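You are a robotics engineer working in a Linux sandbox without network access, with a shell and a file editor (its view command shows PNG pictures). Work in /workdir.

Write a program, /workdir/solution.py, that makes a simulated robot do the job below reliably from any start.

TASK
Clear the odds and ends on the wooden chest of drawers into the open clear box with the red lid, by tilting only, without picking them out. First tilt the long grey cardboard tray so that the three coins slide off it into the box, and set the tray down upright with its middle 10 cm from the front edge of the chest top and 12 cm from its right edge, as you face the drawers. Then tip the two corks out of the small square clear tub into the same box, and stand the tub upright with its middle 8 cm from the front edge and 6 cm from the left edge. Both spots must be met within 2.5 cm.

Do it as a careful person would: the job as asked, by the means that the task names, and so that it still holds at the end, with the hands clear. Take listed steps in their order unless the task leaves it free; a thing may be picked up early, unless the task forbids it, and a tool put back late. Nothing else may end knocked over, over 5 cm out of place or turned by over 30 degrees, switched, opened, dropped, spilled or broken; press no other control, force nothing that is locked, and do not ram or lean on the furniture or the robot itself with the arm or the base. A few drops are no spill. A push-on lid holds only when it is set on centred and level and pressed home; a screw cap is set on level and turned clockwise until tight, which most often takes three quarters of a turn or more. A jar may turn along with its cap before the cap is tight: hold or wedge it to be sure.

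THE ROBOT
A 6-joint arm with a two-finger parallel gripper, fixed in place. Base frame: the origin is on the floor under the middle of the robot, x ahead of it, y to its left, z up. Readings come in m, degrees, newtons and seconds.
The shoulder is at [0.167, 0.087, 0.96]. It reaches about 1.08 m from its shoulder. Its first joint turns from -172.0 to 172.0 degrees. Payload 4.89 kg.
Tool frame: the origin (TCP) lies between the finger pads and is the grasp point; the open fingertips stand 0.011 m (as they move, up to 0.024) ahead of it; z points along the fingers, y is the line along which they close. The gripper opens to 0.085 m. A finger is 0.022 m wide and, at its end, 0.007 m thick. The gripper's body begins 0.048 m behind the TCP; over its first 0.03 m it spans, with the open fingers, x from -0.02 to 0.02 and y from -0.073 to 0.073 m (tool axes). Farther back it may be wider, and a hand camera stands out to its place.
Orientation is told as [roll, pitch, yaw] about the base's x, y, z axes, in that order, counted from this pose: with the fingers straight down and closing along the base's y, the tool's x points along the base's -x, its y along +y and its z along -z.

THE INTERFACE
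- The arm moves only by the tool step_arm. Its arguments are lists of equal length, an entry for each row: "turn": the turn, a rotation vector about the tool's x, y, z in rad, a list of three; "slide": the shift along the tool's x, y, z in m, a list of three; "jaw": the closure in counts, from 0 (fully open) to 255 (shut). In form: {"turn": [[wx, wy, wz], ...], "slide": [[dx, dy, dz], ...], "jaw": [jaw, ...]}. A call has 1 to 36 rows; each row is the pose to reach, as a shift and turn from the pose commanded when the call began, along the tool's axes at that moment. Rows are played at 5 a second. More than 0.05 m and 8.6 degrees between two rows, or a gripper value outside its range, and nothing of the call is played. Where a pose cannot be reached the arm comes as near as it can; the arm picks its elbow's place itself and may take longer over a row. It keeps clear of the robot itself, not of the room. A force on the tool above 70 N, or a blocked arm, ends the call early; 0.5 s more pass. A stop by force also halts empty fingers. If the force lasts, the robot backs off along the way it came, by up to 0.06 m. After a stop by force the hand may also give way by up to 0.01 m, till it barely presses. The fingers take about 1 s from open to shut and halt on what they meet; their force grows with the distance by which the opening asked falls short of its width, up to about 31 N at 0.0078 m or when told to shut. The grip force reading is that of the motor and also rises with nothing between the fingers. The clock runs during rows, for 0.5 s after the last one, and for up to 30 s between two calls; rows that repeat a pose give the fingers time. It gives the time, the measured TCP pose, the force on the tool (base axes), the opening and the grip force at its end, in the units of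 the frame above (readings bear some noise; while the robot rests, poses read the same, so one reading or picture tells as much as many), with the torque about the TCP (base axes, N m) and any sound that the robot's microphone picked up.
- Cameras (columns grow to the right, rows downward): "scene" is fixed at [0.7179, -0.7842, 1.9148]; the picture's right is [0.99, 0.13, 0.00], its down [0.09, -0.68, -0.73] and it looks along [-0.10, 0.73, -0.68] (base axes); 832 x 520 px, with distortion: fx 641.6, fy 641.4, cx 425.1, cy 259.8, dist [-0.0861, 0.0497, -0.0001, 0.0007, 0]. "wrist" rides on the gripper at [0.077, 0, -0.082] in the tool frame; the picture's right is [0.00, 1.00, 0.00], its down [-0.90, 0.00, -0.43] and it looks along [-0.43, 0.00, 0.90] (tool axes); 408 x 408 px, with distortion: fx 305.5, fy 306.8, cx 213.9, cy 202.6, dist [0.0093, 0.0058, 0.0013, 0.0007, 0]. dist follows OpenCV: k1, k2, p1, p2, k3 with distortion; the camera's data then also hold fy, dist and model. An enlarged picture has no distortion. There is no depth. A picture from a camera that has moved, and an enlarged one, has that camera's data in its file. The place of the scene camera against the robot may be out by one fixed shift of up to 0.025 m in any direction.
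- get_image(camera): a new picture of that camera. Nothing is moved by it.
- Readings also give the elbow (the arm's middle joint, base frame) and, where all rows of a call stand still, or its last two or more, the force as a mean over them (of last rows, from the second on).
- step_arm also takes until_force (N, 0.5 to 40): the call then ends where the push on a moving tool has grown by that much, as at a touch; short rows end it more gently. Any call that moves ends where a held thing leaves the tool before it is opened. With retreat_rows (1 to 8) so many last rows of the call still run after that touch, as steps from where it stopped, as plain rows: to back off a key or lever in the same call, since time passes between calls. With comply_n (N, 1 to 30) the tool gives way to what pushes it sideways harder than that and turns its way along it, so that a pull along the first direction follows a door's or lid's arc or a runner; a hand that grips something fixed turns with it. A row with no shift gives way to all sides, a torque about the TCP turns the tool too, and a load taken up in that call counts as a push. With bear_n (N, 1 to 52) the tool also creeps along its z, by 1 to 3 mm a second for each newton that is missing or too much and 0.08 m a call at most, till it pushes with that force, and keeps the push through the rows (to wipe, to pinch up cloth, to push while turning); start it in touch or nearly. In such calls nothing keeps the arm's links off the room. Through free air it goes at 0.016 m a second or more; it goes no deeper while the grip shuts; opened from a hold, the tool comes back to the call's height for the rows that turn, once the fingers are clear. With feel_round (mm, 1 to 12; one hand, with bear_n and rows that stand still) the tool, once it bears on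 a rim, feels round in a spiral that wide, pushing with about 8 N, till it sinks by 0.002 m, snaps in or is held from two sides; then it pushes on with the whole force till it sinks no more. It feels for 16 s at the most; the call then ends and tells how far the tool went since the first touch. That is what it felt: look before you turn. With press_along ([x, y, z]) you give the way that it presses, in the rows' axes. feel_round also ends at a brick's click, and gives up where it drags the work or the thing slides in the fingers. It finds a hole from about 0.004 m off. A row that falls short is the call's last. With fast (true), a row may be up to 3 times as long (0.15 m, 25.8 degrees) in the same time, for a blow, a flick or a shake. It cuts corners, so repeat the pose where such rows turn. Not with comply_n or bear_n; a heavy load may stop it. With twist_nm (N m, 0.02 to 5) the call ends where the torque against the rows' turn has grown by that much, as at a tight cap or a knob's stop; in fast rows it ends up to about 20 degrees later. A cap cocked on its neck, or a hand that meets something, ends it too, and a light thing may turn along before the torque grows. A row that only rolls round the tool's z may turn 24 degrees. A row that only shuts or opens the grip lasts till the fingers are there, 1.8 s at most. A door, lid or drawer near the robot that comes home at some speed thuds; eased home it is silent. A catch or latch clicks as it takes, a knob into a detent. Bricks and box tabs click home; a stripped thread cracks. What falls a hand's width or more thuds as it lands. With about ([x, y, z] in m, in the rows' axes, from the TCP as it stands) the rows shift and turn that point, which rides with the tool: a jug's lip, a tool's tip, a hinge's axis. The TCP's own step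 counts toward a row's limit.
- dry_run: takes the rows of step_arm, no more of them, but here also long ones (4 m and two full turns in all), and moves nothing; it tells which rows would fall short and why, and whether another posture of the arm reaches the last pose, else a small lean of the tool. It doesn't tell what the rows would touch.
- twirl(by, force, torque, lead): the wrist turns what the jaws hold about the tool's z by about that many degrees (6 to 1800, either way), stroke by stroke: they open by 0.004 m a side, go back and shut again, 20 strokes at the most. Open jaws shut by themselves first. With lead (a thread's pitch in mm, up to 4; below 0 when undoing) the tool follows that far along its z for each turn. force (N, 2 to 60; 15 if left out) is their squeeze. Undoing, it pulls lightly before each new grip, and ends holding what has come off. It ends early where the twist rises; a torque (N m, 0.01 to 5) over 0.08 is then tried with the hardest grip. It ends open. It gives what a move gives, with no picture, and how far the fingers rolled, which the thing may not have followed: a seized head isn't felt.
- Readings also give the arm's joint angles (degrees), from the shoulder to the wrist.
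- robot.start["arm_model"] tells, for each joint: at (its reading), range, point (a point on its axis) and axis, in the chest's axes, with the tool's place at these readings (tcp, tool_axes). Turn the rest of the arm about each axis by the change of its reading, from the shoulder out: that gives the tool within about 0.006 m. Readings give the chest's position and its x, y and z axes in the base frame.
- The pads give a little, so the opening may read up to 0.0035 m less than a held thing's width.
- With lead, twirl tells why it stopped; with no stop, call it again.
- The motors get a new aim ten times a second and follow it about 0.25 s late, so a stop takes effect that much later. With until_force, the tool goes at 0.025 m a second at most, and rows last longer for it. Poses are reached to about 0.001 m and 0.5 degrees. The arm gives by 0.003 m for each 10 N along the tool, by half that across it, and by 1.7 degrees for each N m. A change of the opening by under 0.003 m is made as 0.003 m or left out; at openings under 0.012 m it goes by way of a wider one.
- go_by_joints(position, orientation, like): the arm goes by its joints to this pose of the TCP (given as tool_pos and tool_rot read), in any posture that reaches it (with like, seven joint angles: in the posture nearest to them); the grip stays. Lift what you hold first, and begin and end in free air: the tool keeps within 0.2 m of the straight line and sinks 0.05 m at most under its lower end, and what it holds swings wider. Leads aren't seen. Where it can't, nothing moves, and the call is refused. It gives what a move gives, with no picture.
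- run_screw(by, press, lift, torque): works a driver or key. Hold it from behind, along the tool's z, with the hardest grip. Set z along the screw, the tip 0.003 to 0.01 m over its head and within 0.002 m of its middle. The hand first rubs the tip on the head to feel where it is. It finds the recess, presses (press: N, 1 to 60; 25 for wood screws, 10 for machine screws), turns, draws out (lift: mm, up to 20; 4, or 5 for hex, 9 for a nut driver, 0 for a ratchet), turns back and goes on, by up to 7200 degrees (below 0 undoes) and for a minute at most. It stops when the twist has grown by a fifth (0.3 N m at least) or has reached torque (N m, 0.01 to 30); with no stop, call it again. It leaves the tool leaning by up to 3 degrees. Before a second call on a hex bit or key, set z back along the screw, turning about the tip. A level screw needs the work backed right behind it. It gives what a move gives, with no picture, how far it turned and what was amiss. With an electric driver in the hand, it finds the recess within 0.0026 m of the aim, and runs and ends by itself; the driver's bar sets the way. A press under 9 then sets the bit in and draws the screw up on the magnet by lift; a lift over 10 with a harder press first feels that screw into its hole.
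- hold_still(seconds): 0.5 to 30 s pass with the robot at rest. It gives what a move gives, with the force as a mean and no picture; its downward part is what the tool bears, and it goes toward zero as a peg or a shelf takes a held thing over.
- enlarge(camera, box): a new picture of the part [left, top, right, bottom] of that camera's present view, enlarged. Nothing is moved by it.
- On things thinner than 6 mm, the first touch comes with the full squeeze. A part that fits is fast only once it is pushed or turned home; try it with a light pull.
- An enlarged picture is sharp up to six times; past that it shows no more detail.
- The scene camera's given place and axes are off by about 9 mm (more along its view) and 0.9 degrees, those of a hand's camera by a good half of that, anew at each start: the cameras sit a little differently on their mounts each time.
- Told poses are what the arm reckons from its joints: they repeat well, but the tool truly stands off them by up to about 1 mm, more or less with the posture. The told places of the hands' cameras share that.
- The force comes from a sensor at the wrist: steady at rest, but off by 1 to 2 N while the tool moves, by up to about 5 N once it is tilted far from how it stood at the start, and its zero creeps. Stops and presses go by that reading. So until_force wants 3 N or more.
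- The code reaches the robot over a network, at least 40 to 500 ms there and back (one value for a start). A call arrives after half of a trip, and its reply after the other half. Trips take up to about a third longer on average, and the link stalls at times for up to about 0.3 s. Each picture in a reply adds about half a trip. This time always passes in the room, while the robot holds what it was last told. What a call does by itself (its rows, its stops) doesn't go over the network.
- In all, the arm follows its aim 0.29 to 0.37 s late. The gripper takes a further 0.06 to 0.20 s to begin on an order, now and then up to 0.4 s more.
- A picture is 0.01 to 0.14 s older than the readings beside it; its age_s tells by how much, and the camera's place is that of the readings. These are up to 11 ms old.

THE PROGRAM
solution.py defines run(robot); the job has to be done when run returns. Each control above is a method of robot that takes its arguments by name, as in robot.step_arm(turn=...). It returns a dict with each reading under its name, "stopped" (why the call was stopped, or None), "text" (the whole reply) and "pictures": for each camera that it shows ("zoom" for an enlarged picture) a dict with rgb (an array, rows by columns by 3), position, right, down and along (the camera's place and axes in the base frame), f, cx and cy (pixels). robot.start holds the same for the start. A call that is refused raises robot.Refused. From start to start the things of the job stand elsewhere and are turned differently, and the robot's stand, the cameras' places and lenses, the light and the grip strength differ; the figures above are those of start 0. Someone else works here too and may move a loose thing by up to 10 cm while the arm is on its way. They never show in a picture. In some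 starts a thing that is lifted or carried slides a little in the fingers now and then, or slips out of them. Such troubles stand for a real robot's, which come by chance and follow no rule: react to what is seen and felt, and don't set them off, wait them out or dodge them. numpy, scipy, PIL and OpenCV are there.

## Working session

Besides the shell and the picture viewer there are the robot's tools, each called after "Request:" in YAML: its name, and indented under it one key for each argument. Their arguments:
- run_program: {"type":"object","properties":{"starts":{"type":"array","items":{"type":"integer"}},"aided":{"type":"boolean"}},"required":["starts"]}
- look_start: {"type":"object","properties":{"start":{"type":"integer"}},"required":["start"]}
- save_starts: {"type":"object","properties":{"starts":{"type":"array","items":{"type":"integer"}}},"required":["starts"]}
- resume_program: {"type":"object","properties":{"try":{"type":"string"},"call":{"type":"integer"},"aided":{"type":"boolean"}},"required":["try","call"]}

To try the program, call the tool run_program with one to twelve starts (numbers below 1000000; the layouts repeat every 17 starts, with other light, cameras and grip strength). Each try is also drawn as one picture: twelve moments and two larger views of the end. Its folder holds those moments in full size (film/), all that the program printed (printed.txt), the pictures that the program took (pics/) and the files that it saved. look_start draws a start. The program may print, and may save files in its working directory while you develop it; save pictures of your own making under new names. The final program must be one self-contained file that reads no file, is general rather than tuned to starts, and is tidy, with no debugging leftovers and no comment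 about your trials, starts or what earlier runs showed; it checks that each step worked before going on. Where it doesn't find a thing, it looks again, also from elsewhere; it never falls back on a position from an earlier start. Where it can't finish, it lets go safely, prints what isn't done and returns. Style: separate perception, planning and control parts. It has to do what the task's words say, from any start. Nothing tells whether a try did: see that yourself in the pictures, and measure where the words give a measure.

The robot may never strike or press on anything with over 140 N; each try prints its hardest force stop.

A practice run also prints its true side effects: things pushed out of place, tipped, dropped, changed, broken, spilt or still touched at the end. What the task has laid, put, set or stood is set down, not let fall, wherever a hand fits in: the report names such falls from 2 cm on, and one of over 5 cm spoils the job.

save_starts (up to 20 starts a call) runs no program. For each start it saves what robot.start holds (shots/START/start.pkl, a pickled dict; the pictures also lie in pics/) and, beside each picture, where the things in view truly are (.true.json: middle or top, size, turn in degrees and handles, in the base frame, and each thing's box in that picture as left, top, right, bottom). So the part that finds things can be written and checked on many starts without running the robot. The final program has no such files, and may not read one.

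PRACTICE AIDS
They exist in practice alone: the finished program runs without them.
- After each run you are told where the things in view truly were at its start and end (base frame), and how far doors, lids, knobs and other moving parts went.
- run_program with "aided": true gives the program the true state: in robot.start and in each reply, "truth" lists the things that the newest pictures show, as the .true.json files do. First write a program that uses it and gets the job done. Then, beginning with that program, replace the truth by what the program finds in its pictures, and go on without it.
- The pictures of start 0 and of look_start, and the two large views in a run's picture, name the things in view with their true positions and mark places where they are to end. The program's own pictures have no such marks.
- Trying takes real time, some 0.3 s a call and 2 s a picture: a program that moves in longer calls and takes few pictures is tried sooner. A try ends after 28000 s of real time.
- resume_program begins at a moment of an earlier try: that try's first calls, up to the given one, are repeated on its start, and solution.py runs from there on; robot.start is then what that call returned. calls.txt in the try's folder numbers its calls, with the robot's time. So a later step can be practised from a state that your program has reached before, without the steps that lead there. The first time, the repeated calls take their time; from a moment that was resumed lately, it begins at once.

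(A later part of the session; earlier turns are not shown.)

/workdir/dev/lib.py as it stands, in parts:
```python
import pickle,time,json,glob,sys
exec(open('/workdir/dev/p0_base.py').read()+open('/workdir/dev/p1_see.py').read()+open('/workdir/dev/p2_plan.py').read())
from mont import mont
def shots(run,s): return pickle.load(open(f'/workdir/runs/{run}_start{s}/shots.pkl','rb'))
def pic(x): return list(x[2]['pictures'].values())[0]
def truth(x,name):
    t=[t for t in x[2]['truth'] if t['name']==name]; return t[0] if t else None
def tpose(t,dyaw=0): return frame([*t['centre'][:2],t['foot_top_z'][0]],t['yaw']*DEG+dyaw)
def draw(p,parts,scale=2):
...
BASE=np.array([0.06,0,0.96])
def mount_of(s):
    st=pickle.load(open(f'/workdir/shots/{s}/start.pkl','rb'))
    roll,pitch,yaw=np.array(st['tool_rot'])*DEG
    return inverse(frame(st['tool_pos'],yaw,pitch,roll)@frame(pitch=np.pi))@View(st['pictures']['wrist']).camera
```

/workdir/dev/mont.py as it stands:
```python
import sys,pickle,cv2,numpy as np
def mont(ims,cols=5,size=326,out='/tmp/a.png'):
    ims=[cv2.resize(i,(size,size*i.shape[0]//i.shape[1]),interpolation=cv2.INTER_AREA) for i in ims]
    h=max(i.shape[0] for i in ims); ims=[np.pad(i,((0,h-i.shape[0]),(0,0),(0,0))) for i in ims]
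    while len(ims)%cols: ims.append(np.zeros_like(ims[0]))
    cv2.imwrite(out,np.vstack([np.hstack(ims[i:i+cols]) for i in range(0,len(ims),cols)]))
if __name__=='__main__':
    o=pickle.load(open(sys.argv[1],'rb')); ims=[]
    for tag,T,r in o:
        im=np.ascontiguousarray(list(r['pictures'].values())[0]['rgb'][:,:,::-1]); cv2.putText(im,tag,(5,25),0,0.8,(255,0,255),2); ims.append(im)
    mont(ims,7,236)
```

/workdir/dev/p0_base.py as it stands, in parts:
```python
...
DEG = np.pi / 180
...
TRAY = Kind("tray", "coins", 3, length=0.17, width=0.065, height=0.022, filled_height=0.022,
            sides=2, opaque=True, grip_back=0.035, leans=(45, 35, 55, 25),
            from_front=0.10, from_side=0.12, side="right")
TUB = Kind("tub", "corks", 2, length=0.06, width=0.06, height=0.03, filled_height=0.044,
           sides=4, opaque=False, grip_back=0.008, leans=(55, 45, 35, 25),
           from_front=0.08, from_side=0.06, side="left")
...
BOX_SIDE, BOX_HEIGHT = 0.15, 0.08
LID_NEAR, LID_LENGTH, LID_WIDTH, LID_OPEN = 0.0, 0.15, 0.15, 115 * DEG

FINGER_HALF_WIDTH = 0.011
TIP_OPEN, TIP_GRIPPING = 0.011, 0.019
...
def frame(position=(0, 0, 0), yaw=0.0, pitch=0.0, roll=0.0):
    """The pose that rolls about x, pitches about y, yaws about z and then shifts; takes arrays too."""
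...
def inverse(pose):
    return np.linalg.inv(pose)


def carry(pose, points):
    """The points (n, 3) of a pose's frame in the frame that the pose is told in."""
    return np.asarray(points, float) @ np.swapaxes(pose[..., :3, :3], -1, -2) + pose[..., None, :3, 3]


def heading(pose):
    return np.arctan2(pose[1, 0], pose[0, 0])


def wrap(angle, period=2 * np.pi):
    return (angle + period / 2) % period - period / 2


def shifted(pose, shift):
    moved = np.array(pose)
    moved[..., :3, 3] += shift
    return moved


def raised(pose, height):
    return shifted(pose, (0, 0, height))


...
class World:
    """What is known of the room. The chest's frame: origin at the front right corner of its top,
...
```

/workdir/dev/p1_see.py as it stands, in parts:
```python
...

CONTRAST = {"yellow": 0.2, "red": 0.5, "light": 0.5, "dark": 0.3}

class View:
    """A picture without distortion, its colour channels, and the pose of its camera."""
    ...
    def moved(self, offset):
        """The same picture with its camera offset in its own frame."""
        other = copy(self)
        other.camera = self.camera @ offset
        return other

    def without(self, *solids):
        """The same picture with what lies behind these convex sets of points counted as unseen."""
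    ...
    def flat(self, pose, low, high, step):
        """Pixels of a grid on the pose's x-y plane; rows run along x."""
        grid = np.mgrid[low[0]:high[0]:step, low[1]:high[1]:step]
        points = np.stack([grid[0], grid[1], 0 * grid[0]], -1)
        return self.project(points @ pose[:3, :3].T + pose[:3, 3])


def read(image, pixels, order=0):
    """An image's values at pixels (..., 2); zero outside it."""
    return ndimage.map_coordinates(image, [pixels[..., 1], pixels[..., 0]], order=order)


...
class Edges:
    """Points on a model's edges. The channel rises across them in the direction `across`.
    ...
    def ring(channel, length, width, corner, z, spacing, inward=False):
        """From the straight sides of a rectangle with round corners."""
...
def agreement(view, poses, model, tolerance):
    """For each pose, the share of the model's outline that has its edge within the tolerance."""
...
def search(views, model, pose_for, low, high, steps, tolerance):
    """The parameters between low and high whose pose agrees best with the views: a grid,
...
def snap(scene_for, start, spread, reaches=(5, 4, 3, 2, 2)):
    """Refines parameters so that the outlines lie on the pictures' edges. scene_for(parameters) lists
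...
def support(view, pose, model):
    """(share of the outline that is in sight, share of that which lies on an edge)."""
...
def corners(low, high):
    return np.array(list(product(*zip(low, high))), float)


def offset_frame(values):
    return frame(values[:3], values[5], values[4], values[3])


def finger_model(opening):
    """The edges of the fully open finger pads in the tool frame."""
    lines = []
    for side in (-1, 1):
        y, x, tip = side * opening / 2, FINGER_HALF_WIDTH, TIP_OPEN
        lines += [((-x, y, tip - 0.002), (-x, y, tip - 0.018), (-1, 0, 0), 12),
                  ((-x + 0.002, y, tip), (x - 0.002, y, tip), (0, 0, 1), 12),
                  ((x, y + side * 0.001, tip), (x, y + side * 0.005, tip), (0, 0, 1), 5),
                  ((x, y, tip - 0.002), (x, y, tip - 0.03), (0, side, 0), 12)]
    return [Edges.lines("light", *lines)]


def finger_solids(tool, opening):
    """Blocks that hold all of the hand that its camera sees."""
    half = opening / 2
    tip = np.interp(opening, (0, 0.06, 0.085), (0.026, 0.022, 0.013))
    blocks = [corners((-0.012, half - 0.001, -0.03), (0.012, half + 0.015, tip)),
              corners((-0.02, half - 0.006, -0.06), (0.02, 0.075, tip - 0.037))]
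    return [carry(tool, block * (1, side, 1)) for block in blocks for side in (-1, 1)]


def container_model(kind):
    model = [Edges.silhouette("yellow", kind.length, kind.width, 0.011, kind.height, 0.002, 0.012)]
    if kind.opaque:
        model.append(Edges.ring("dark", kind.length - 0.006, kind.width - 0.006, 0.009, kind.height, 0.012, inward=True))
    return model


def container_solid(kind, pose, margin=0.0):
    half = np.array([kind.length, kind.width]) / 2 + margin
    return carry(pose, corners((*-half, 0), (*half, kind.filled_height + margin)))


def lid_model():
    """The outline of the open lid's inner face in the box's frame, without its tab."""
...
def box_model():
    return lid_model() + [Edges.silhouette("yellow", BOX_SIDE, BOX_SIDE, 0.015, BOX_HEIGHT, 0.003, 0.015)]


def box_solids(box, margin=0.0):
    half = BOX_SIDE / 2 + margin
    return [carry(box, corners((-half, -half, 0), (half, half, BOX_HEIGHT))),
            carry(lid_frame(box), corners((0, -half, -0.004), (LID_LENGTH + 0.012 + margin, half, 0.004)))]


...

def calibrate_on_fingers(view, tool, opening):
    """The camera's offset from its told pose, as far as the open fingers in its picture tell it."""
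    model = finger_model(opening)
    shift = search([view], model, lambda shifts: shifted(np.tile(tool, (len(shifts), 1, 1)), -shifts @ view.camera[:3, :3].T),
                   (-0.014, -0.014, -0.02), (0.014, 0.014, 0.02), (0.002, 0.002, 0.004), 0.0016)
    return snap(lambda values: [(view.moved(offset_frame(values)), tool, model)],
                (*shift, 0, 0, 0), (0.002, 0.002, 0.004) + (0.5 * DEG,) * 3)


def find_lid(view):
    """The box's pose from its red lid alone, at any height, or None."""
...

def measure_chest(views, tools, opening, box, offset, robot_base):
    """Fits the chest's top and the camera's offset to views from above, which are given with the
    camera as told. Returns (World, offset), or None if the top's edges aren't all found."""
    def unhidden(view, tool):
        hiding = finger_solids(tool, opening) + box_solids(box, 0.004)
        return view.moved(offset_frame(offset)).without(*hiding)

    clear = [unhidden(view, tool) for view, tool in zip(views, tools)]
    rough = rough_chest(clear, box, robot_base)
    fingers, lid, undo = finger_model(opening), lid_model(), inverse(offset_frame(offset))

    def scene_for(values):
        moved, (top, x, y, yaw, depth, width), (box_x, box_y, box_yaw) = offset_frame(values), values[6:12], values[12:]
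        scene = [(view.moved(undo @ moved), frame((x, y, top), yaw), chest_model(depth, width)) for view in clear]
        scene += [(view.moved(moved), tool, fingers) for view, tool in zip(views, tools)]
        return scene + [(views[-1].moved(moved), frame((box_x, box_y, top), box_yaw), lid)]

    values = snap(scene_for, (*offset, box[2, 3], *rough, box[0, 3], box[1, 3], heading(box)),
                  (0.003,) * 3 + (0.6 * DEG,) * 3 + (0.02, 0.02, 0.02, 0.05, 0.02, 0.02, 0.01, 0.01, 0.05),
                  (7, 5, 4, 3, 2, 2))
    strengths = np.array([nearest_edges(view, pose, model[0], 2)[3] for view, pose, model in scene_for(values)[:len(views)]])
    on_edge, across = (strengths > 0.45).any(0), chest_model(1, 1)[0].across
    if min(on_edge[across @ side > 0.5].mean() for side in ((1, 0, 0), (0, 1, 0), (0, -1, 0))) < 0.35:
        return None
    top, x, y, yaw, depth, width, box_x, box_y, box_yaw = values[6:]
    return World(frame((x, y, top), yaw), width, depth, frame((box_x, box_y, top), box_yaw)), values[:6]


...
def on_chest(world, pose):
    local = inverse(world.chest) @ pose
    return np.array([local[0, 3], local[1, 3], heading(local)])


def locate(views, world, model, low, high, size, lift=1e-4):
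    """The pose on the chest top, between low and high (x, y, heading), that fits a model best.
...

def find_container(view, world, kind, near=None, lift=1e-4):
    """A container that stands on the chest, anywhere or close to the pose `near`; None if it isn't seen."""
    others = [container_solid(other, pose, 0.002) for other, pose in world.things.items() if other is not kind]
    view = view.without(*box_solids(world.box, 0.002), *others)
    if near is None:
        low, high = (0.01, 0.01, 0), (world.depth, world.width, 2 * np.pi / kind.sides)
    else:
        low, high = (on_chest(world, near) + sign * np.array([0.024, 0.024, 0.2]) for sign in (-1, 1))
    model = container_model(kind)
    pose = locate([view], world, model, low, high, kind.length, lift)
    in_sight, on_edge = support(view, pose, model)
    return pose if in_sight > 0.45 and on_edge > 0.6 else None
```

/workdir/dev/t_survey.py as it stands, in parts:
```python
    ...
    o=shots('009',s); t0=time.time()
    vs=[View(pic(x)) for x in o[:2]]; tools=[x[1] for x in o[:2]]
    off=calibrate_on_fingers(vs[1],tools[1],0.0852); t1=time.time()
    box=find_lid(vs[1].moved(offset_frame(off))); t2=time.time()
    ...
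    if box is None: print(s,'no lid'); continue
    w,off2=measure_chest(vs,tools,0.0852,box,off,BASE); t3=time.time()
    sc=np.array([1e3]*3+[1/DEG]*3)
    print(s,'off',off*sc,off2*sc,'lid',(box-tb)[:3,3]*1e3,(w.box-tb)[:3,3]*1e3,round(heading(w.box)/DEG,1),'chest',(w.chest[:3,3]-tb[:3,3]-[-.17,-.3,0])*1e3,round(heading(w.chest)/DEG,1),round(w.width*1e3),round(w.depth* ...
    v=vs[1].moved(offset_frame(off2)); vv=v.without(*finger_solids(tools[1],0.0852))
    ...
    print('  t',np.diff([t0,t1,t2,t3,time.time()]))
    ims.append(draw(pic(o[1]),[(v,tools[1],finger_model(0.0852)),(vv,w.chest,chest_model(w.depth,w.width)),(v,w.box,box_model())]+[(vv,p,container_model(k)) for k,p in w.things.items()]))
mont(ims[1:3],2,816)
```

View /tmp/a.png

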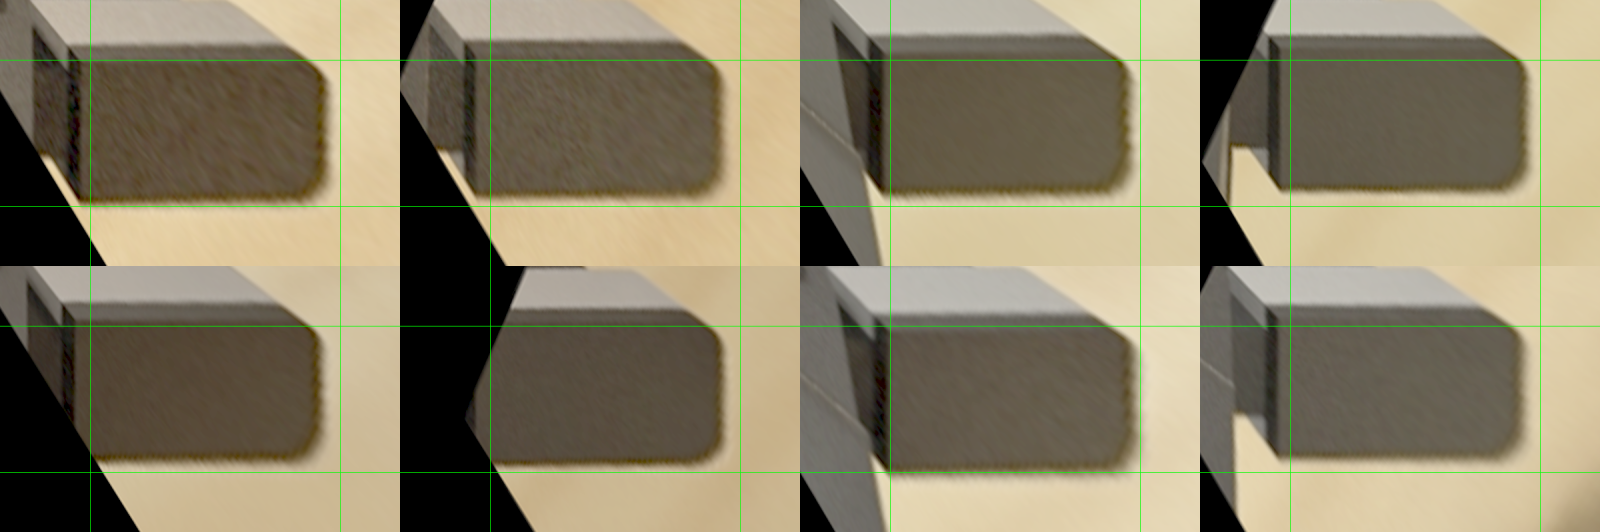

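```bash
cd /workdir/dev && python - <<'E'
s=open('p1_see.py').read()
a=s.index('def finger_model'); b=s.index('def finger_solids')
s=s[:a]+'''def finger_model():
    """The edges of the fully open finger pads as the hand's camera sees them, in the tool frame."""
    lines = []
    for y in (-FULLY_OPEN / 2, FULLY_OPEN / 2):
        lines += [((-0.0097, y, 0.004), (-0.0097, y, -0.024), (-1, 0, 0), 14),
                  ((-0.005, y, 0.0086), (0.007, y, 0.0086), (0, 0, 1), 12),
                  ((0.0135, y, -0.001), (0.0135, y, -0.028), (1, 0, 0), 14)]
    return [Edges.lines("light", *lines)]


'''+s[b:]
s=s.replace("def calibrate_on_fingers(view, tool, opening):","def calibrate_on_fingers(view, tool):").replace("model = finger_model(opening)","model = finger_model()")
s=s.replace("def measure_chest(views, tools, opening, box, offset, robot_base):","def measure_chest(views, tools, box, offset, robot_base):").replace("hiding = finger_solids(tool, opening)","hiding = finger_solids(tool, FULLY_OPEN)").replace("finger_model(opening), lid_model()","finger_model(), lid_model()")
open('p1_see.py','w').write(s)
s=open('p0_base.py').read()
s=s.replace("FINGER_HALF_WIDTH = 0.011","FULLY_OPEN, FINGER_HALF_WIDTH = 0.0852, 0.011").replace("0.0, 0.15, 0.15, 115","0.001, 0.1517, 0.149, 115")
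open('p0_base.py','w').write(s)
s=open('t_survey.py').read()
s=s.replace("tools=[x[1] for x in o[:2]]","tools=[v.camera@inverse(mount_of(s)) for v in vs]").replace("calibrate_on_fingers(vs[1],tools[1],0.0852)","calibrate_on_fingers(vs[1],tools[1])").replace("measure_chest(vs,tools,0.0852,","measure_chest(vs,tools,").replace("finger_model(0.0852)","finger_model()")
s=s.replace("print(s,'off',off*sc,off2*sc,","print(s,'off',(off-offs[s])*sc,(off2-offs[s])*sc,").replace("ims=[]","ims=[]; offs=pickle.load(open('offs.pkl','rb'))")
open('t_survey.py','w').write(s)
E
python t_survey.py
```

```text
3 off [ 0.5 -0.4  0.9 -0.1 -0.   0. ] [ 0.4  0.2  0.7  0.3  0.  -0. ] lid [ 0.3 -0.2 -0.5] [ 2.6 -1.3  0.5] 0.5 chest [ 2.4 -0.2  0.5] 0.0 599 426
     tray [ 2.7 -0.1  0.5] 0.0 [100.   98.5]   none  t [0.2 0.3 1.3 2.1]
4 off [-0.9 -0.4  0.3 -0.2  0.4 -0.2] [-0.3 -0.   0.1  0.   0.1  0. ] lid [-1.9 -2.  -0.2] [-0.  -1.3  0.2] 0.3 chest [-0.2 -0.8  0.2] 0.0 599 426
     tray [ 0.1 -0.8  0.2] -0.1 [100.   95.6]   none  t [0.2 0.3 1.2 2. ]
5 off [-0.3  1.7 -0.1  0.3  0.1 -0.1] [-0.3  1.8 -0.1  0.4  0.1 -0.1] lid [0.5 0.2 3. ] [ 0.7 -0.   3. ] -0.0 chest [2.4 1.7 3. ] 0.1 595 425
     tray [1.4 1.2 3. ] -0.0 [100.   98.5]     tub [-0.3 -0.4  3. ] 0.2 [100. 100.]  t [0.2 0.3 1.2 2. ]
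6 off [-0.5 -0.9  0.9 -0.3  0.4 -0.2] [-0.1 -0.4  0.8 -0.   0.2 -0.1] lid [-1.4 -2.  -2.6] [ 0.5 -1.8 -1.7] 0.5 chest [ 0.2 -1.7 -1.7] 0.1 599 426
     tray [ 0.8 -1.1 -1.7] -0.1 [100.   98.5]     tub [-0.3 -1.2 -1.7] 0.7 [85.  88.2]  t [0.2 0.3 1.3 2.1]
7 off [-0.1 -1.   1.1 -0.7  0.1 -0.2] [ 0.4  0.4  0.5  0.1 -0.1 -0.1] lid [-5.4  0.5 -0.7] [0.  0.5 1.4] 0.3 chest [0.7 2.3 1.4] 0.1 597 426
     tray [0.8 1.9 1.4] -0.1 [100.   97.1]     tub [-0.2  1.1  1.4] 1.6 [ 75. 100.]  t [0.2 0.3 1.3 2.1]
8 off [ 0.9  2.2 -2.   0.5 -0.3  0.2] [ 0.8  2.3 -2.   0.6 -0.2  0.1] lid [1.4 1.5 4.9] [2.3 1.3 3.4] -0.4 chest [2.2 3.4 3.4] -0.2 596 425
     tray [2.  1.7 3.4] -0.1 [100. 100.]     tub [2.  1.6 3.4] 0.1 [100. 100.]  t [0.2 0.3 1.3 2.1]
9 off [-0.5  0.6 -0.5  0.3  0.1  0.1] [-0.4  0.4 -0.5  0.2  0.1  0.1] lid [ 1.8 -1.9  0.6] [ 1.5 -1.3  0.2] 0.5 chest [1.1 0.9 0.2] -0.0 598 426
     tray [1.7 0.7 0.2] -0.3 [100.   97.1]   none  t [0.2 0.3 1.3 2.3]
10 off [-0.1  1.6  1.1  0.3  0.4 -0.1] [ 0.3  1.7  1.1  0.4  0.2 -0. ] lid [ 0.8 -5.9 -4.8] [ 1.9 -3.4 -1.2] 0.7 chest [ 1.6 -2.4 -1.2] 0.0 599 427
     tray [ 2.3 -1.8 -1.2] 0.0 [100.   98.5]     tub [ 1.6 -0.7 -1.2] 2.0 [ 75. 100.]  t [0.2 0.3 1.5 2.4]
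```

```bash
cd /workdir/dev && cat > t_tub.py <<'E'
from lib import *
np.set_printoptions(precision=2,suppress=True,linewidth=200)
offs=pickle.load(open('offs.pkl','rb')); ims=[]
for s in (3,4,9,5):
    o=shots('009',s); x=o[1]
    tb=tpose(truth(o[0],'leftovers box'),np.pi/2); w=World(frame(tb[:3,3]+[-.17,-.3,0]),.6,.425,tb,{TRAY:tpose(truth(o[0],'egg tray'))})
    v=View(pic(x)); T=v.camera@inverse(mount_of(s)); v=v.moved(offset_frame(offs[s])).without(*finger_solids(T,.0852),*box_solids(tb,.002),container_solid(TRAY,w.things[TRAY],.002))
    m=container_model(TUB); p=locate([v],w,m,(0.01,.01,0),(.425,.6,np.pi/2),.06)
    tp=tpose(truth(o[0],'small tub'))
    print(s,on_chest(w,p),support(v,p,m),[ (agreement(v,p[None],m,t),agreement(v,tp[None],m,t)) for t in(.009,.0045,.002)])
    L=v.channels['light']; med=np.median(L[100:250,20:380])
    ims.append(cv2.applyColorMap(np.clip((L-med+2)/2.5*255,0,255).astype(np.uint8),cv2.COLORMAP_TURBO)*v.seen[...,None])
mont(ims,4,408)
E
python t_tub.py
```

```text
3 [0.08 0.47 1.53] (np.float64(0.75), np.float64(1.0)) [(array([0.63]), array([0.61])), (array([0.5]), array([0.47])), (array([0.52]), array([0.44]))]
4 [0.24 0.45 0.05] (np.float64(1.0), np.float64(0.65)) [(array([0.55]), array([0.61])), (array([0.5]), array([0.45])), (array([0.51]), array([0.42]))]
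9 [0.24 0.45 0.01] (np.float64(1.0), np.float64(0.5)) [(array([0.49]), array([0.58])), (array([0.51]), array([0.42])), (array([0.5]), array([0.39]))]
5 [ 0.08  0.47 -0.  ] (np.float64(1.0), np.float64(1.0)) [(array([0.8]), array([0.79])), (array([0.65]), array([0.66])), (array([0.72]), array([0.7]))]
```

View /tmp/a.png

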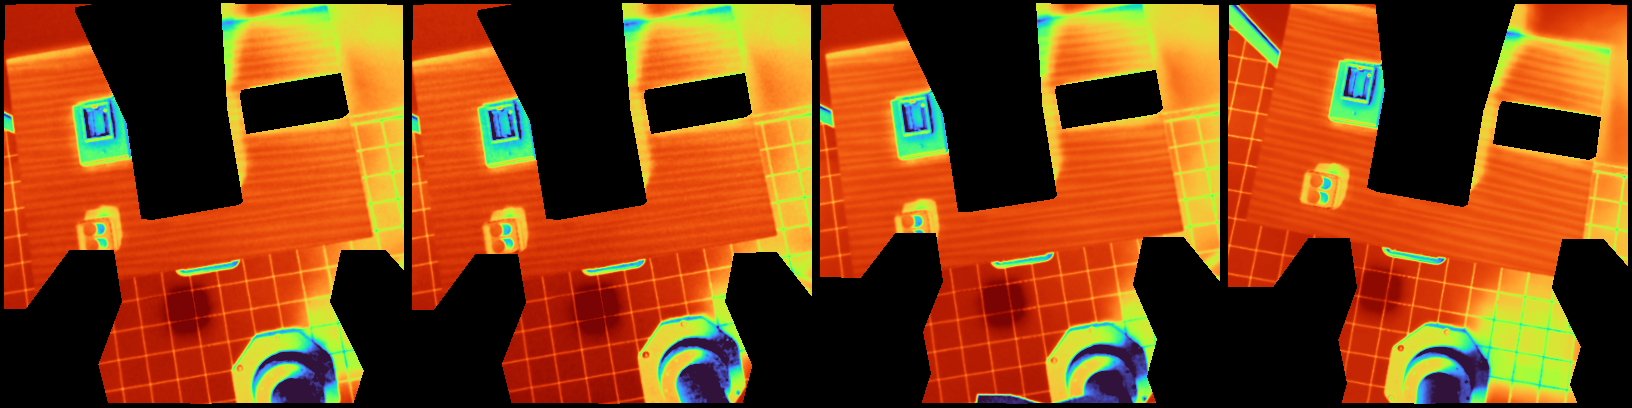

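```bash
cd /workdir/dev && cat > v4.py <<'E'
from lib import *
ims=[]
for s in (3,4,8):
    o=shots('009',s)
    for x in o:
        if x[0] in('start','back','preset'):
            im=np.ascontiguousarray(pic(x)['rgb'][:,:,::-1]); cv2.putText(im,f'{s} {x[0]}',(5,25),0,0.8,(255,0,255),2); ims.append(im)
mont(ims,6,272)
E
python v4.py
```

```text
(no output)
```

View /tmp/a.png

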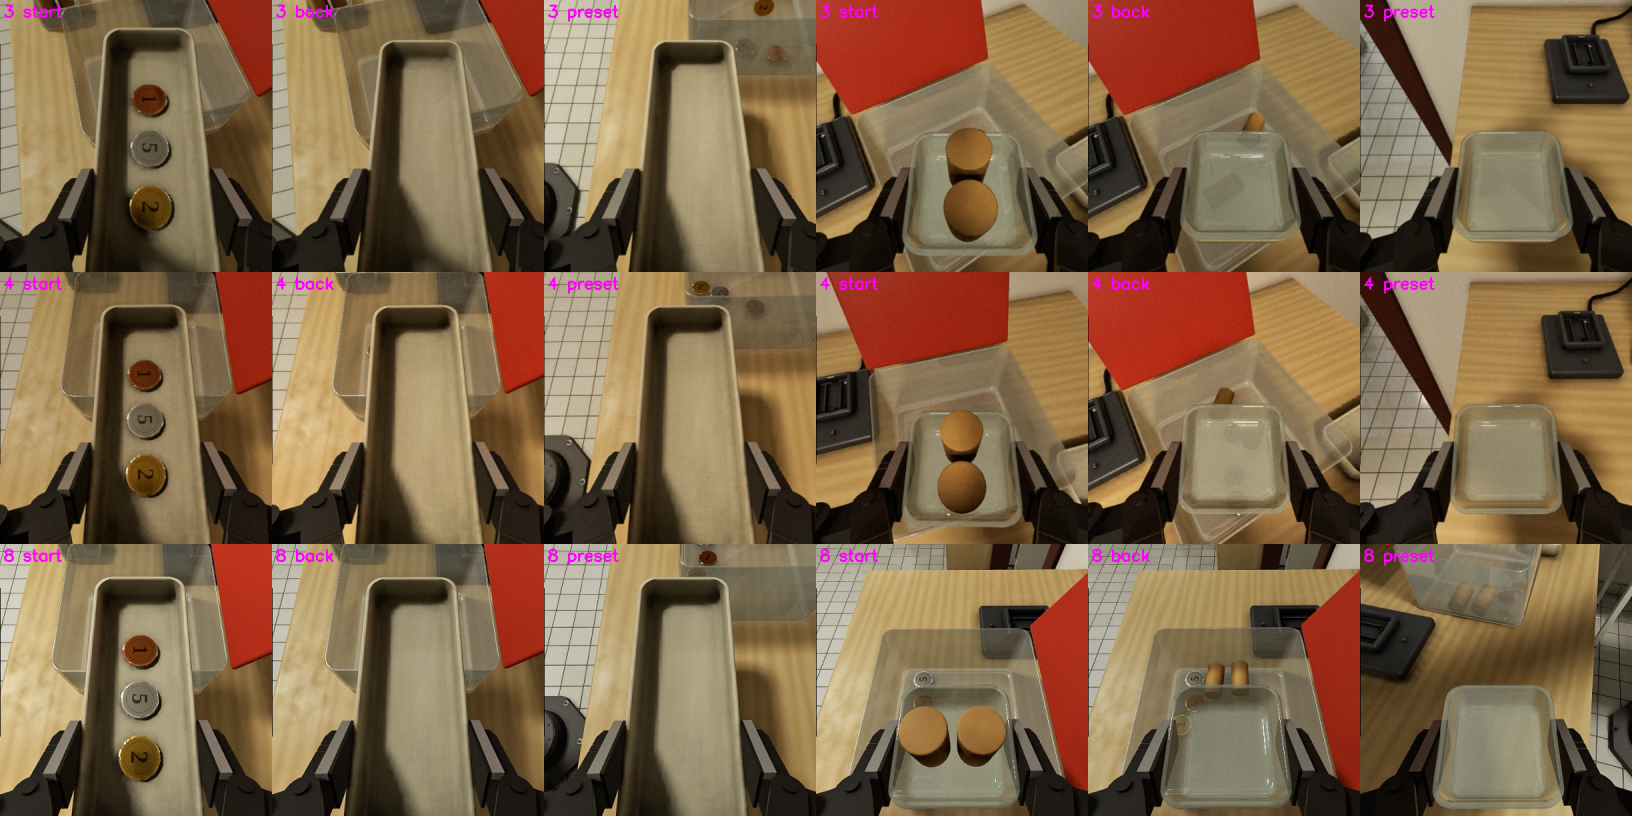

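```bash
cd /workdir/dev && python - <<'E'
s=open('p1_see.py').read()
a=s.index('def finger_solids'); b=s.index('def container_model')
s=s[:a]+'''def finger_solids(tool, opening):
    """Blocks that hold all of the hand that its camera sees."""
    half = opening / 2
    tip = np.interp(opening, (0, 0.06, FULLY_OPEN), (0.024, 0.019, 0.01))
    blocks = [corners((-0.011, half - 0.001, -0.03), (0.012, half + 0.009, tip)),
              corners((-0.014, half, -0.06), (0.008, half + 0.019, tip - 0.012)),
              corners((-0.02, half - 0.006, -0.06), (0.02, 0.075, tip - 0.037))]
    return [carry(tool, block * (1, side, 1)) for block in blocks for side in (-1, 1)]


'''+s[b:]
a=s.index('def find_container')
s=s[:a]+'''def matches(views, pose, model, least_in_sight):
    """Whether some view shows enough of the model's outline, lying on edges."""
    return any(in_sight > least_in_sight and on_edge > 0.6
               for in_sight, on_edge in (support(view, pose, model) for view in views))


def find_box(views, world, reach, least_in_sight):
    """The box within `reach` of where it was, or None."""
    model, span = box_model(), np.array([reach, reach, 6 * reach])
    was = on_chest(world, world.box)
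    box = locate(views, world, model, was - span, was + span, 2 * BOX_SIDE)
    return box if matches(views, box, model, least_in_sight) else None


def find_clutter(views, world):
    """Other things on the chest, dark and without the colour of wood, as (pose, size)."""
    step, height = 0.003, 0.035
    plane, dark = raised(world.chest, height / 2), False
    for view in views:
        view = view.without(*box_solids(world.box, 0.002))
        pixels = view.flat(plane, (0, 0), (world.depth, world.width), step)
        seen = read(view.seen, pixels) > 0
        light, yellow = (read(view.channels[name], pixels) for name in ("light", "yellow"))
        dark = dark | seen & (light < np.median(light[seen]) - 0.7) & (yellow < np.median(yellow[seen]) - 0.15)
    labels, count = ndimage.label(ndimage.binary_opening(ndimage.binary_closing(dark), iterations=4))
    clutter = []
    for label in range(1, count + 1):
        middle, size, turn = cv2.minAreaRect(np.argwhere(labels == label).astype(np.float32))
        clutter.append((world.chest @ frame((*np.multiply(middle, step), 0), turn * DEG),
                        (*np.multiply(size, step), height)))
    return clutter


def find_container(views, world, kind, near=None, lift=1e-4):
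    """A container that stands on the chest, anywhere or close to the pose `near`; None if it isn't seen."""
    hiding = box_solids(world.box, 0.002)
    hiding += [container_solid(other, pose, 0.002) for other, pose in world.things.items() if other is not kind]
    if near is None:
        hiding += [carry(pose, corners((-x / 2, -y / 2, 0), (x / 2, y / 2, z))) for pose, (x, y, z) in world.clutter]
        low, high = (0.01, 0.01, 0), (world.depth, world.width, 2 * np.pi / kind.sides)
    else:
        low, high = (on_chest(world, near) + sign * np.array([0.024, 0.024, 0.3]) for sign in (-1, 1))
    views, model = [view.without(*hiding) for view in views], container_model(kind)
    pose = locate(views, world, model, low, high, kind.length, lift)
    return pose if matches(views, pose, model, 0.45) else None


def find_in_hand(view, tool, kind, was):
    """A held container's pose in the tool frame, where it may have slid and turned between the
    pads since it `was` there. None if it isn't seen."""
    rim = Edges.ring("dark", kind.length, kind.width, CORNER, kind.height, 0.008)
    model = container_model(kind) + [rim]

    def slid(values):
        return frame(values[..., :3] * (1, 0, 1), pitch=values[..., 1]) @ was

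    rough = search([view], model, lambda values: tool @ slid(values),
                   (-0.021, -0.54, -0.021), (0.021, 0.54, 0.021), (0.003, 0.06, 0.003), 0.002)
    values = snap(lambda values: [(view, tool @ offset_frame(values) @ slid(rough), model)],
                  np.zeros(6), (0.003, 0.001, 0.003, 1 * DEG, 3 * DEG, 1 * DEG))
    pose = offset_frame(values) @ slid(rough)
    return pose if any(matches([view], tool @ pose, [edges], 0.3) for edges in model) else None


def holds_load(view, kind, pose):
    """Whether a coin or a cork shows in a container: as a patch that is much yellower than its
    floor or, on an opaque floor, as the fine dark lines of a coin's rim and stamp."""
    step = 0.0005
    half = np.array([kind.length, kind.width]) / 2 - 0.006
    pixels = view.flat(pose @ frame((0, 0, 0.005 if kind.opaque else kind.height)), -half, half, step)
    seen = read(view.seen, pixels) > 0
    yellow, light = (read(view.channels[name], pixels, 1) for name in ("yellow", "light"))
    patch = ndimage.binary_opening(seen & (yellow > np.percentile(yellow[seen], 15) + 0.45), iterations=4)
    lines = cv2.morphologyEx(light, cv2.MORPH_BLACKHAT, np.ones((7, 7), np.uint8)) > 0.15
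    lines &= ndimage.binary_erosion(seen, iterations=4)
    return patch.sum() * step ** 2, lines.sum() * step ** 2
'''
s=s.replace("kind.width, 0.011, kind.height, 0.002, 0.012)","kind.width, CORNER, kind.height, 0.002, 0.008)").replace("0.009, kind.height, 0.012, inward=True)","CORNER - 0.003, kind.height, 0.008, inward=True)")
s=s.replace('CONTRAST = {','CORNER = 0.011\nCONTRAST = {')
open('p1_see.py','w').write(s)
E
cat > t_all.py <<'E'
from lib import *
np.set_printoptions(precision=1,suppress=True,linewidth=200)
ims=[]; NM={TRAY:'egg tray',TUB:'small tub'}
for s in range(3,11):
    o=shots('009',s); M=mount_of(s)
    vs=[View(pic(x)) for x in o[:2]]; tools=[v.camera@inverse(M) for v in vs]
    off=calibrate_on_fingers(vs[1],tools[1])
    box=find_lid(vs[1].moved(offset_frame(off)))
    w,off=measure_chest(vs,tools,box,off,BASE)
    def view(x):
        v=View(pic(x)); T=v.camera@inverse(M); v=v.moved(offset_frame(off)); return v,v.without(*finger_solids(T,x[3])),T
    vv=[view(x)[1] for x in o[:2]]; t0=time.time()
    w.clutter=find_clutter(vv,w); print(s,'clutter',[(on_chest(w,p)*100,np.array(z)*100) for p,z in w.clutter],end='')
    for kind in NM:
        p=find_container(vv,w,kind)
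        if p is not None: w.things[kind]=p; print('  ',kind.name,(p-tpose(truth(o[1],NM[kind])))[:3,3]*1e3,end='')
        else: print('   NONE',end='')
    print(' t %.1f'%(time.time()-t0))
    kind=TRAY
    for x in o[2:]:
        if 'wrist' not in x[2]['pictures'] or x[0] in('over','end'): continue
        v,vv,T=view(x); t=truth(x,NM[kind]); t0=time.time()
        if x[0] in('hover','down','placed'):
            p=find_container([vv],w,kind,w.things[kind] if x[0]!='placed' else shifted(tpose(t),(.01,-.005,0)),0.004)
            if p is None: r='NONE'
            else:
                r=f"{(p-tpose(t))[:3,3]*1e3} {wrap(heading(p)-t['yaw']*DEG,np.pi/2)/DEG:.1f} {np.array(support(vv,p,container_model(kind)))*100} load {np.array(holds_load(vv,kind,p))*1e6}"
                w.things[kind]=p
            if x[0]=='down' and p is not None:
                q=min((p@frame(yaw=k*2*np.pi/kind.sides) for k in range(kind.sides)),key=lambda q:-q[:3,0]@T[:3,0]); was=inverse(T)@q
        else:
            h=find_in_hand(v,T,kind,was)
            if h is None: r='NONE'
            else:
                p=T@h; was=h; r=f"{(carry(p,[(0,0,kind.height/2)])[0]-t['centre'])*1e3} tilt {np.arccos(p[2,2])/DEG:.1f}/{t['tilt']} load {np.array(holds_load(v,kind,p))*1e6}"
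        b=find_box([vv.without(container_solid(kind,p,.002))],w,0.012,0.15) if p is not None and x[0] in('start',) else 0
        tb=truth(x,'leftovers box')
        if s in(3,4,8,9) or r=='NONE': print('    ',kind.name,x[0],r,'' if b is 0 else 'BOX NONE' if b is None else f"box {(b-tpose(tb))[:3,3]*1e3} {heading(b)/DEG:.1f} {np.array(support(vv.without(container_solid(kind,p,.002)),b,box_model()))*100}",'t %.1f'%(time.time()-t0))
        if x[0]=='placed': kind=TUB
E
python t_all.py 2>&1 | grep -v Warn
```

```text
  if s in(3,4,8,9) or r=='NONE': print('    ',kind.name,x[0],r,'' if b is 0 else 'BOX NONE' if b is None else f"box {(b-tpose(tb))[:3,3]*1e3} {heading(b)/DEG:.1f} {np.array(support(vv.without(container_solid(kind,p,.002)),b,box_model()))*100}",'t %.1f'%(time.time()-t0))
3 clutter [(array([26., 44., -0.]), array([11.1,  8.7,  3.5]))]   tray [ 2.6 -0.5  0.5]   tub [ 2.3 -0.2  0.5] t 4.5
     tray hover [-0.2 -1.9  2.8] -0.0 [89.1 98.8] load [883.  257.8]  t 0.1
     tray down [ 0.  -1.7  2. ] -0.1 [83.7 92.2] load [915.2 334.8]  t 0.1
     tray start [ 1.3  2.7 -2.6] tilt 0.3/0 load [1006.   412.2] BOX NONE t 0.4
     tray back [ 0.8  3.9 -2.4] tilt 6.7/6 load [0.  6.2]  t 0.4
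     tray preset [ 0.7  2.3 -2.2] tilt 5.5/6 load [0.  9.8]  t 0.4
     tray placed [ 0.6 -1.   2.4] 0.1 [ 89.1 100. ] load [0. 0.]  t 0.1
     tub hover [-0.5  0.1  1.9] -0.1 [100. 100.] load [869.8  53.5]  t 0.0
     tub down [-1.1  0.3  0.7] -0.2 [100.  75.] load [980.  114.5]  t 0.0
     tub start [-1.1  2.  -0.1] tilt 2.4/0 load [950.  102.7] box [2.  0.8 0.5] 0.3 [50.  77.5] t 0.2
     tub back [ 0.5 -0.  -0.2] tilt 7.1/2 load [0. 0.]  t 0.1
     tub preset [-1.3 -0.1  1.4] tilt 0.5/3 load [0. 0.]  t 0.1
     tub placed [-1.2  0.6  2.2] 0.2 [100.  95.] load [0. 0.]  t 0.0
4 clutter [(array([ 25.8,  43.8, 157.1]), array([ 8.4, 10.8,  3.5]))]   tray [ 0.2 -1.   0.2]   tub [-0.2 -0.4  0.2] t 4.2
     tray hover [ 0.5 -1.4  2.4] -0.0 [89.1 98.8] load [880.  258.5]  t 0.1
     tray down [ 0.5 -1.   1.1] -0.1 [84.8 85.9] load [920.2 334.5]  t 0.1
     tray start [ 0.6  3.  -3.5] tilt 0.6/0 load [1000.2  367. ] box [ 1.6 -1.6  0.2] 0.9 [37.5 70. ] t 0.4
     tray back [ 0.5  2.8 -3.8] tilt 0.9/0 load [0.  4.5]  t 0.4
     tray preset [ 0.5  1.7 -3.7] tilt 1.5/0 load [0.  4.2]  t 0.4
     tray placed [ 0.1 -1.5  1.7] -0.0 [ 89.1 100. ] load [0. 0.]  t 0.1
     tub hover [-2.9  0.2  1.8] 0.2 [100.  95.] load [857.5  62. ]  t 0.0
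     tub down [-2.5  0.1  0.7] 0.3 [100.  90.] load [957.  119.5]  t 0.0
     tub start NONE box [0.1 0.7 0.2] 0.2 [60.  72.9] t 0.2
     tub back NONE  t 0.1
     tub preset [-0.2  1.3  2.3] tilt 28.8/11 load [0. 2.]  t 0.1
     tub placed [-3.3  0.2  1.1] -0.1 [100.  95.] load [0. 0.]  t 0.0
5 clutter [(array([ 25.8,  43.7, 157.1]), array([ 8.7, 10.8,  3.5]))]   tray [1.6 0.8 3.1]   tub [-0.  -0.4  3.1] t 4.0
6 clutter [(array([ 25.8,  43.9, 157.1]), array([ 8.7, 10.8,  3.5]))]   tray [ 1.  -1.8 -1.6]   tub [-2.2  0.3 -1.6] t 3.8
     tray start NONE BOX NONE t 0.4
     tray hover NONE  t 0.1
     tray down NONE  t 0.1
     tub start NONE box [ 2.1  1.4 -1.6] -1.6 [51.2 61. ] t 0.2
7 clutter [(array([ 25.8,  43.8, 157.1]), array([ 8.4, 10.8,  3.5]))]   tray [0.7 1.6 1.4]   tub [-0.2  1.7  1.4] t 3.9
8 clutter [(array([25.9, 43.6,  0. ]), array([11.1,  8.7,  3.5]))]   tray [1.9 1.4 3.7]   tub [2.5 1.2 3.7] t 4.5
     tray hover [ 0.4 -1.4  3.1] -0.2 [ 89.1 100. ] load [875.8 282.5]  t 0.1
     tray down [ 0.2 -1.3  2. ] -0.2 [80.4 91.9] load [929.7 347.5]  t 0.2
     tray start [ 0.5  3.6 -4. ] tilt 1.8/1 load [1025.5  370.2] box [ 1.1 -2.2  3.7] 0.3 [37.5 90. ] t 0.6
     tray back [-0.2  2.6 -4. ] tilt 2.2/0 load [0.  2.5]  t 0.3
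     tray preset [ 0.8  1.3 -3.6] tilt 2.4/1 load [0. 0.]  t 0.3
     tray placed [ 0.  -1.   2.1] -0.6 [ 89.1 100. ] load [0.  0.2]  t 0.2
     tub hover [1.5 2.  0.3] -0.3 [100. 100.] load [930.2  93.5]  t 0.1
     tub down [0.7 1.9 1.2] -0.1 [100. 100.] load [1063.2  128.7]  t 0.1
     tub start [ 0.8 -1.9  0.1] tilt 0.7/0 load [1084.   144.2] box [ 0.7 -2.1  3.7] 0.1 [45.  86.1] t 0.3
     tub back [ 0.5 -0.7 -0. ] tilt 0.6/0 load [0.  9.8]  t 0.2
     tub preset [0.8 2.2 0.3] tilt 1.8/0 load [0. 0.]  t 0.2
     tub placed [1.4 1.9 0.2] -0.5 [100. 100.] load [0. 0.]  t 0.1
9 clutter [(array([ 25.8,  43.8, 157.1]), array([ 8.4, 10.8,  3.5]))]   tray [1.6 0.2 0.3]   tub [1.5 1.1 0.3] t 4.9
     tray hover [-0.2 -1.   1.8] 0.2 [100.   98.9] load [866.5 248. ]  t 0.1
     tray down [-0.  -0.6  1.2] 0.2 [89.1 91.5] load [914.8 333.2]  t 0.2
     tray start [ 1.2  6.6 -5.2] tilt 22.9/21 load [1030.8  341.2] BOX NONE t 0.6
10 clutter [(array([ 26. ,  44. , 157.1]), array([ 8.7, 11.1,  3.5]))]   tray [ 2.9 -2.2 -1.1]   tub [ 1.8 -0.3 -1.1] t 5.2
```

```bash
cd /workdir/dev && cat > v5.py <<'E'
from lib import *
ims=[]
for s,i in ((4,11),(4,13),(4,14),(3,13)):
    o=shots('009',s); x=o[i]; v=View(pic(x))
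    im=draw(pic(x),[],1)[150:,60:360]; cv2.putText(im,f'{s} {x[0]}',(5,25),0,0.8,(255,0,255),2); ims.append(im)
for s,i in ((4,11),(4,13),(4,14),(3,13)):
    o=shots('009',s); x=o[i]; v=View(pic(x)); y=v.channels['yellow'][150:,60:360]
    ims.append(cv2.applyColorMap(np.clip((y-.05)/0.7*255,0,255).astype(np.uint8),cv2.COLORMAP_TURBO))
mont(ims,4,408)
E
python v5.py
```

```text
(no output)
```

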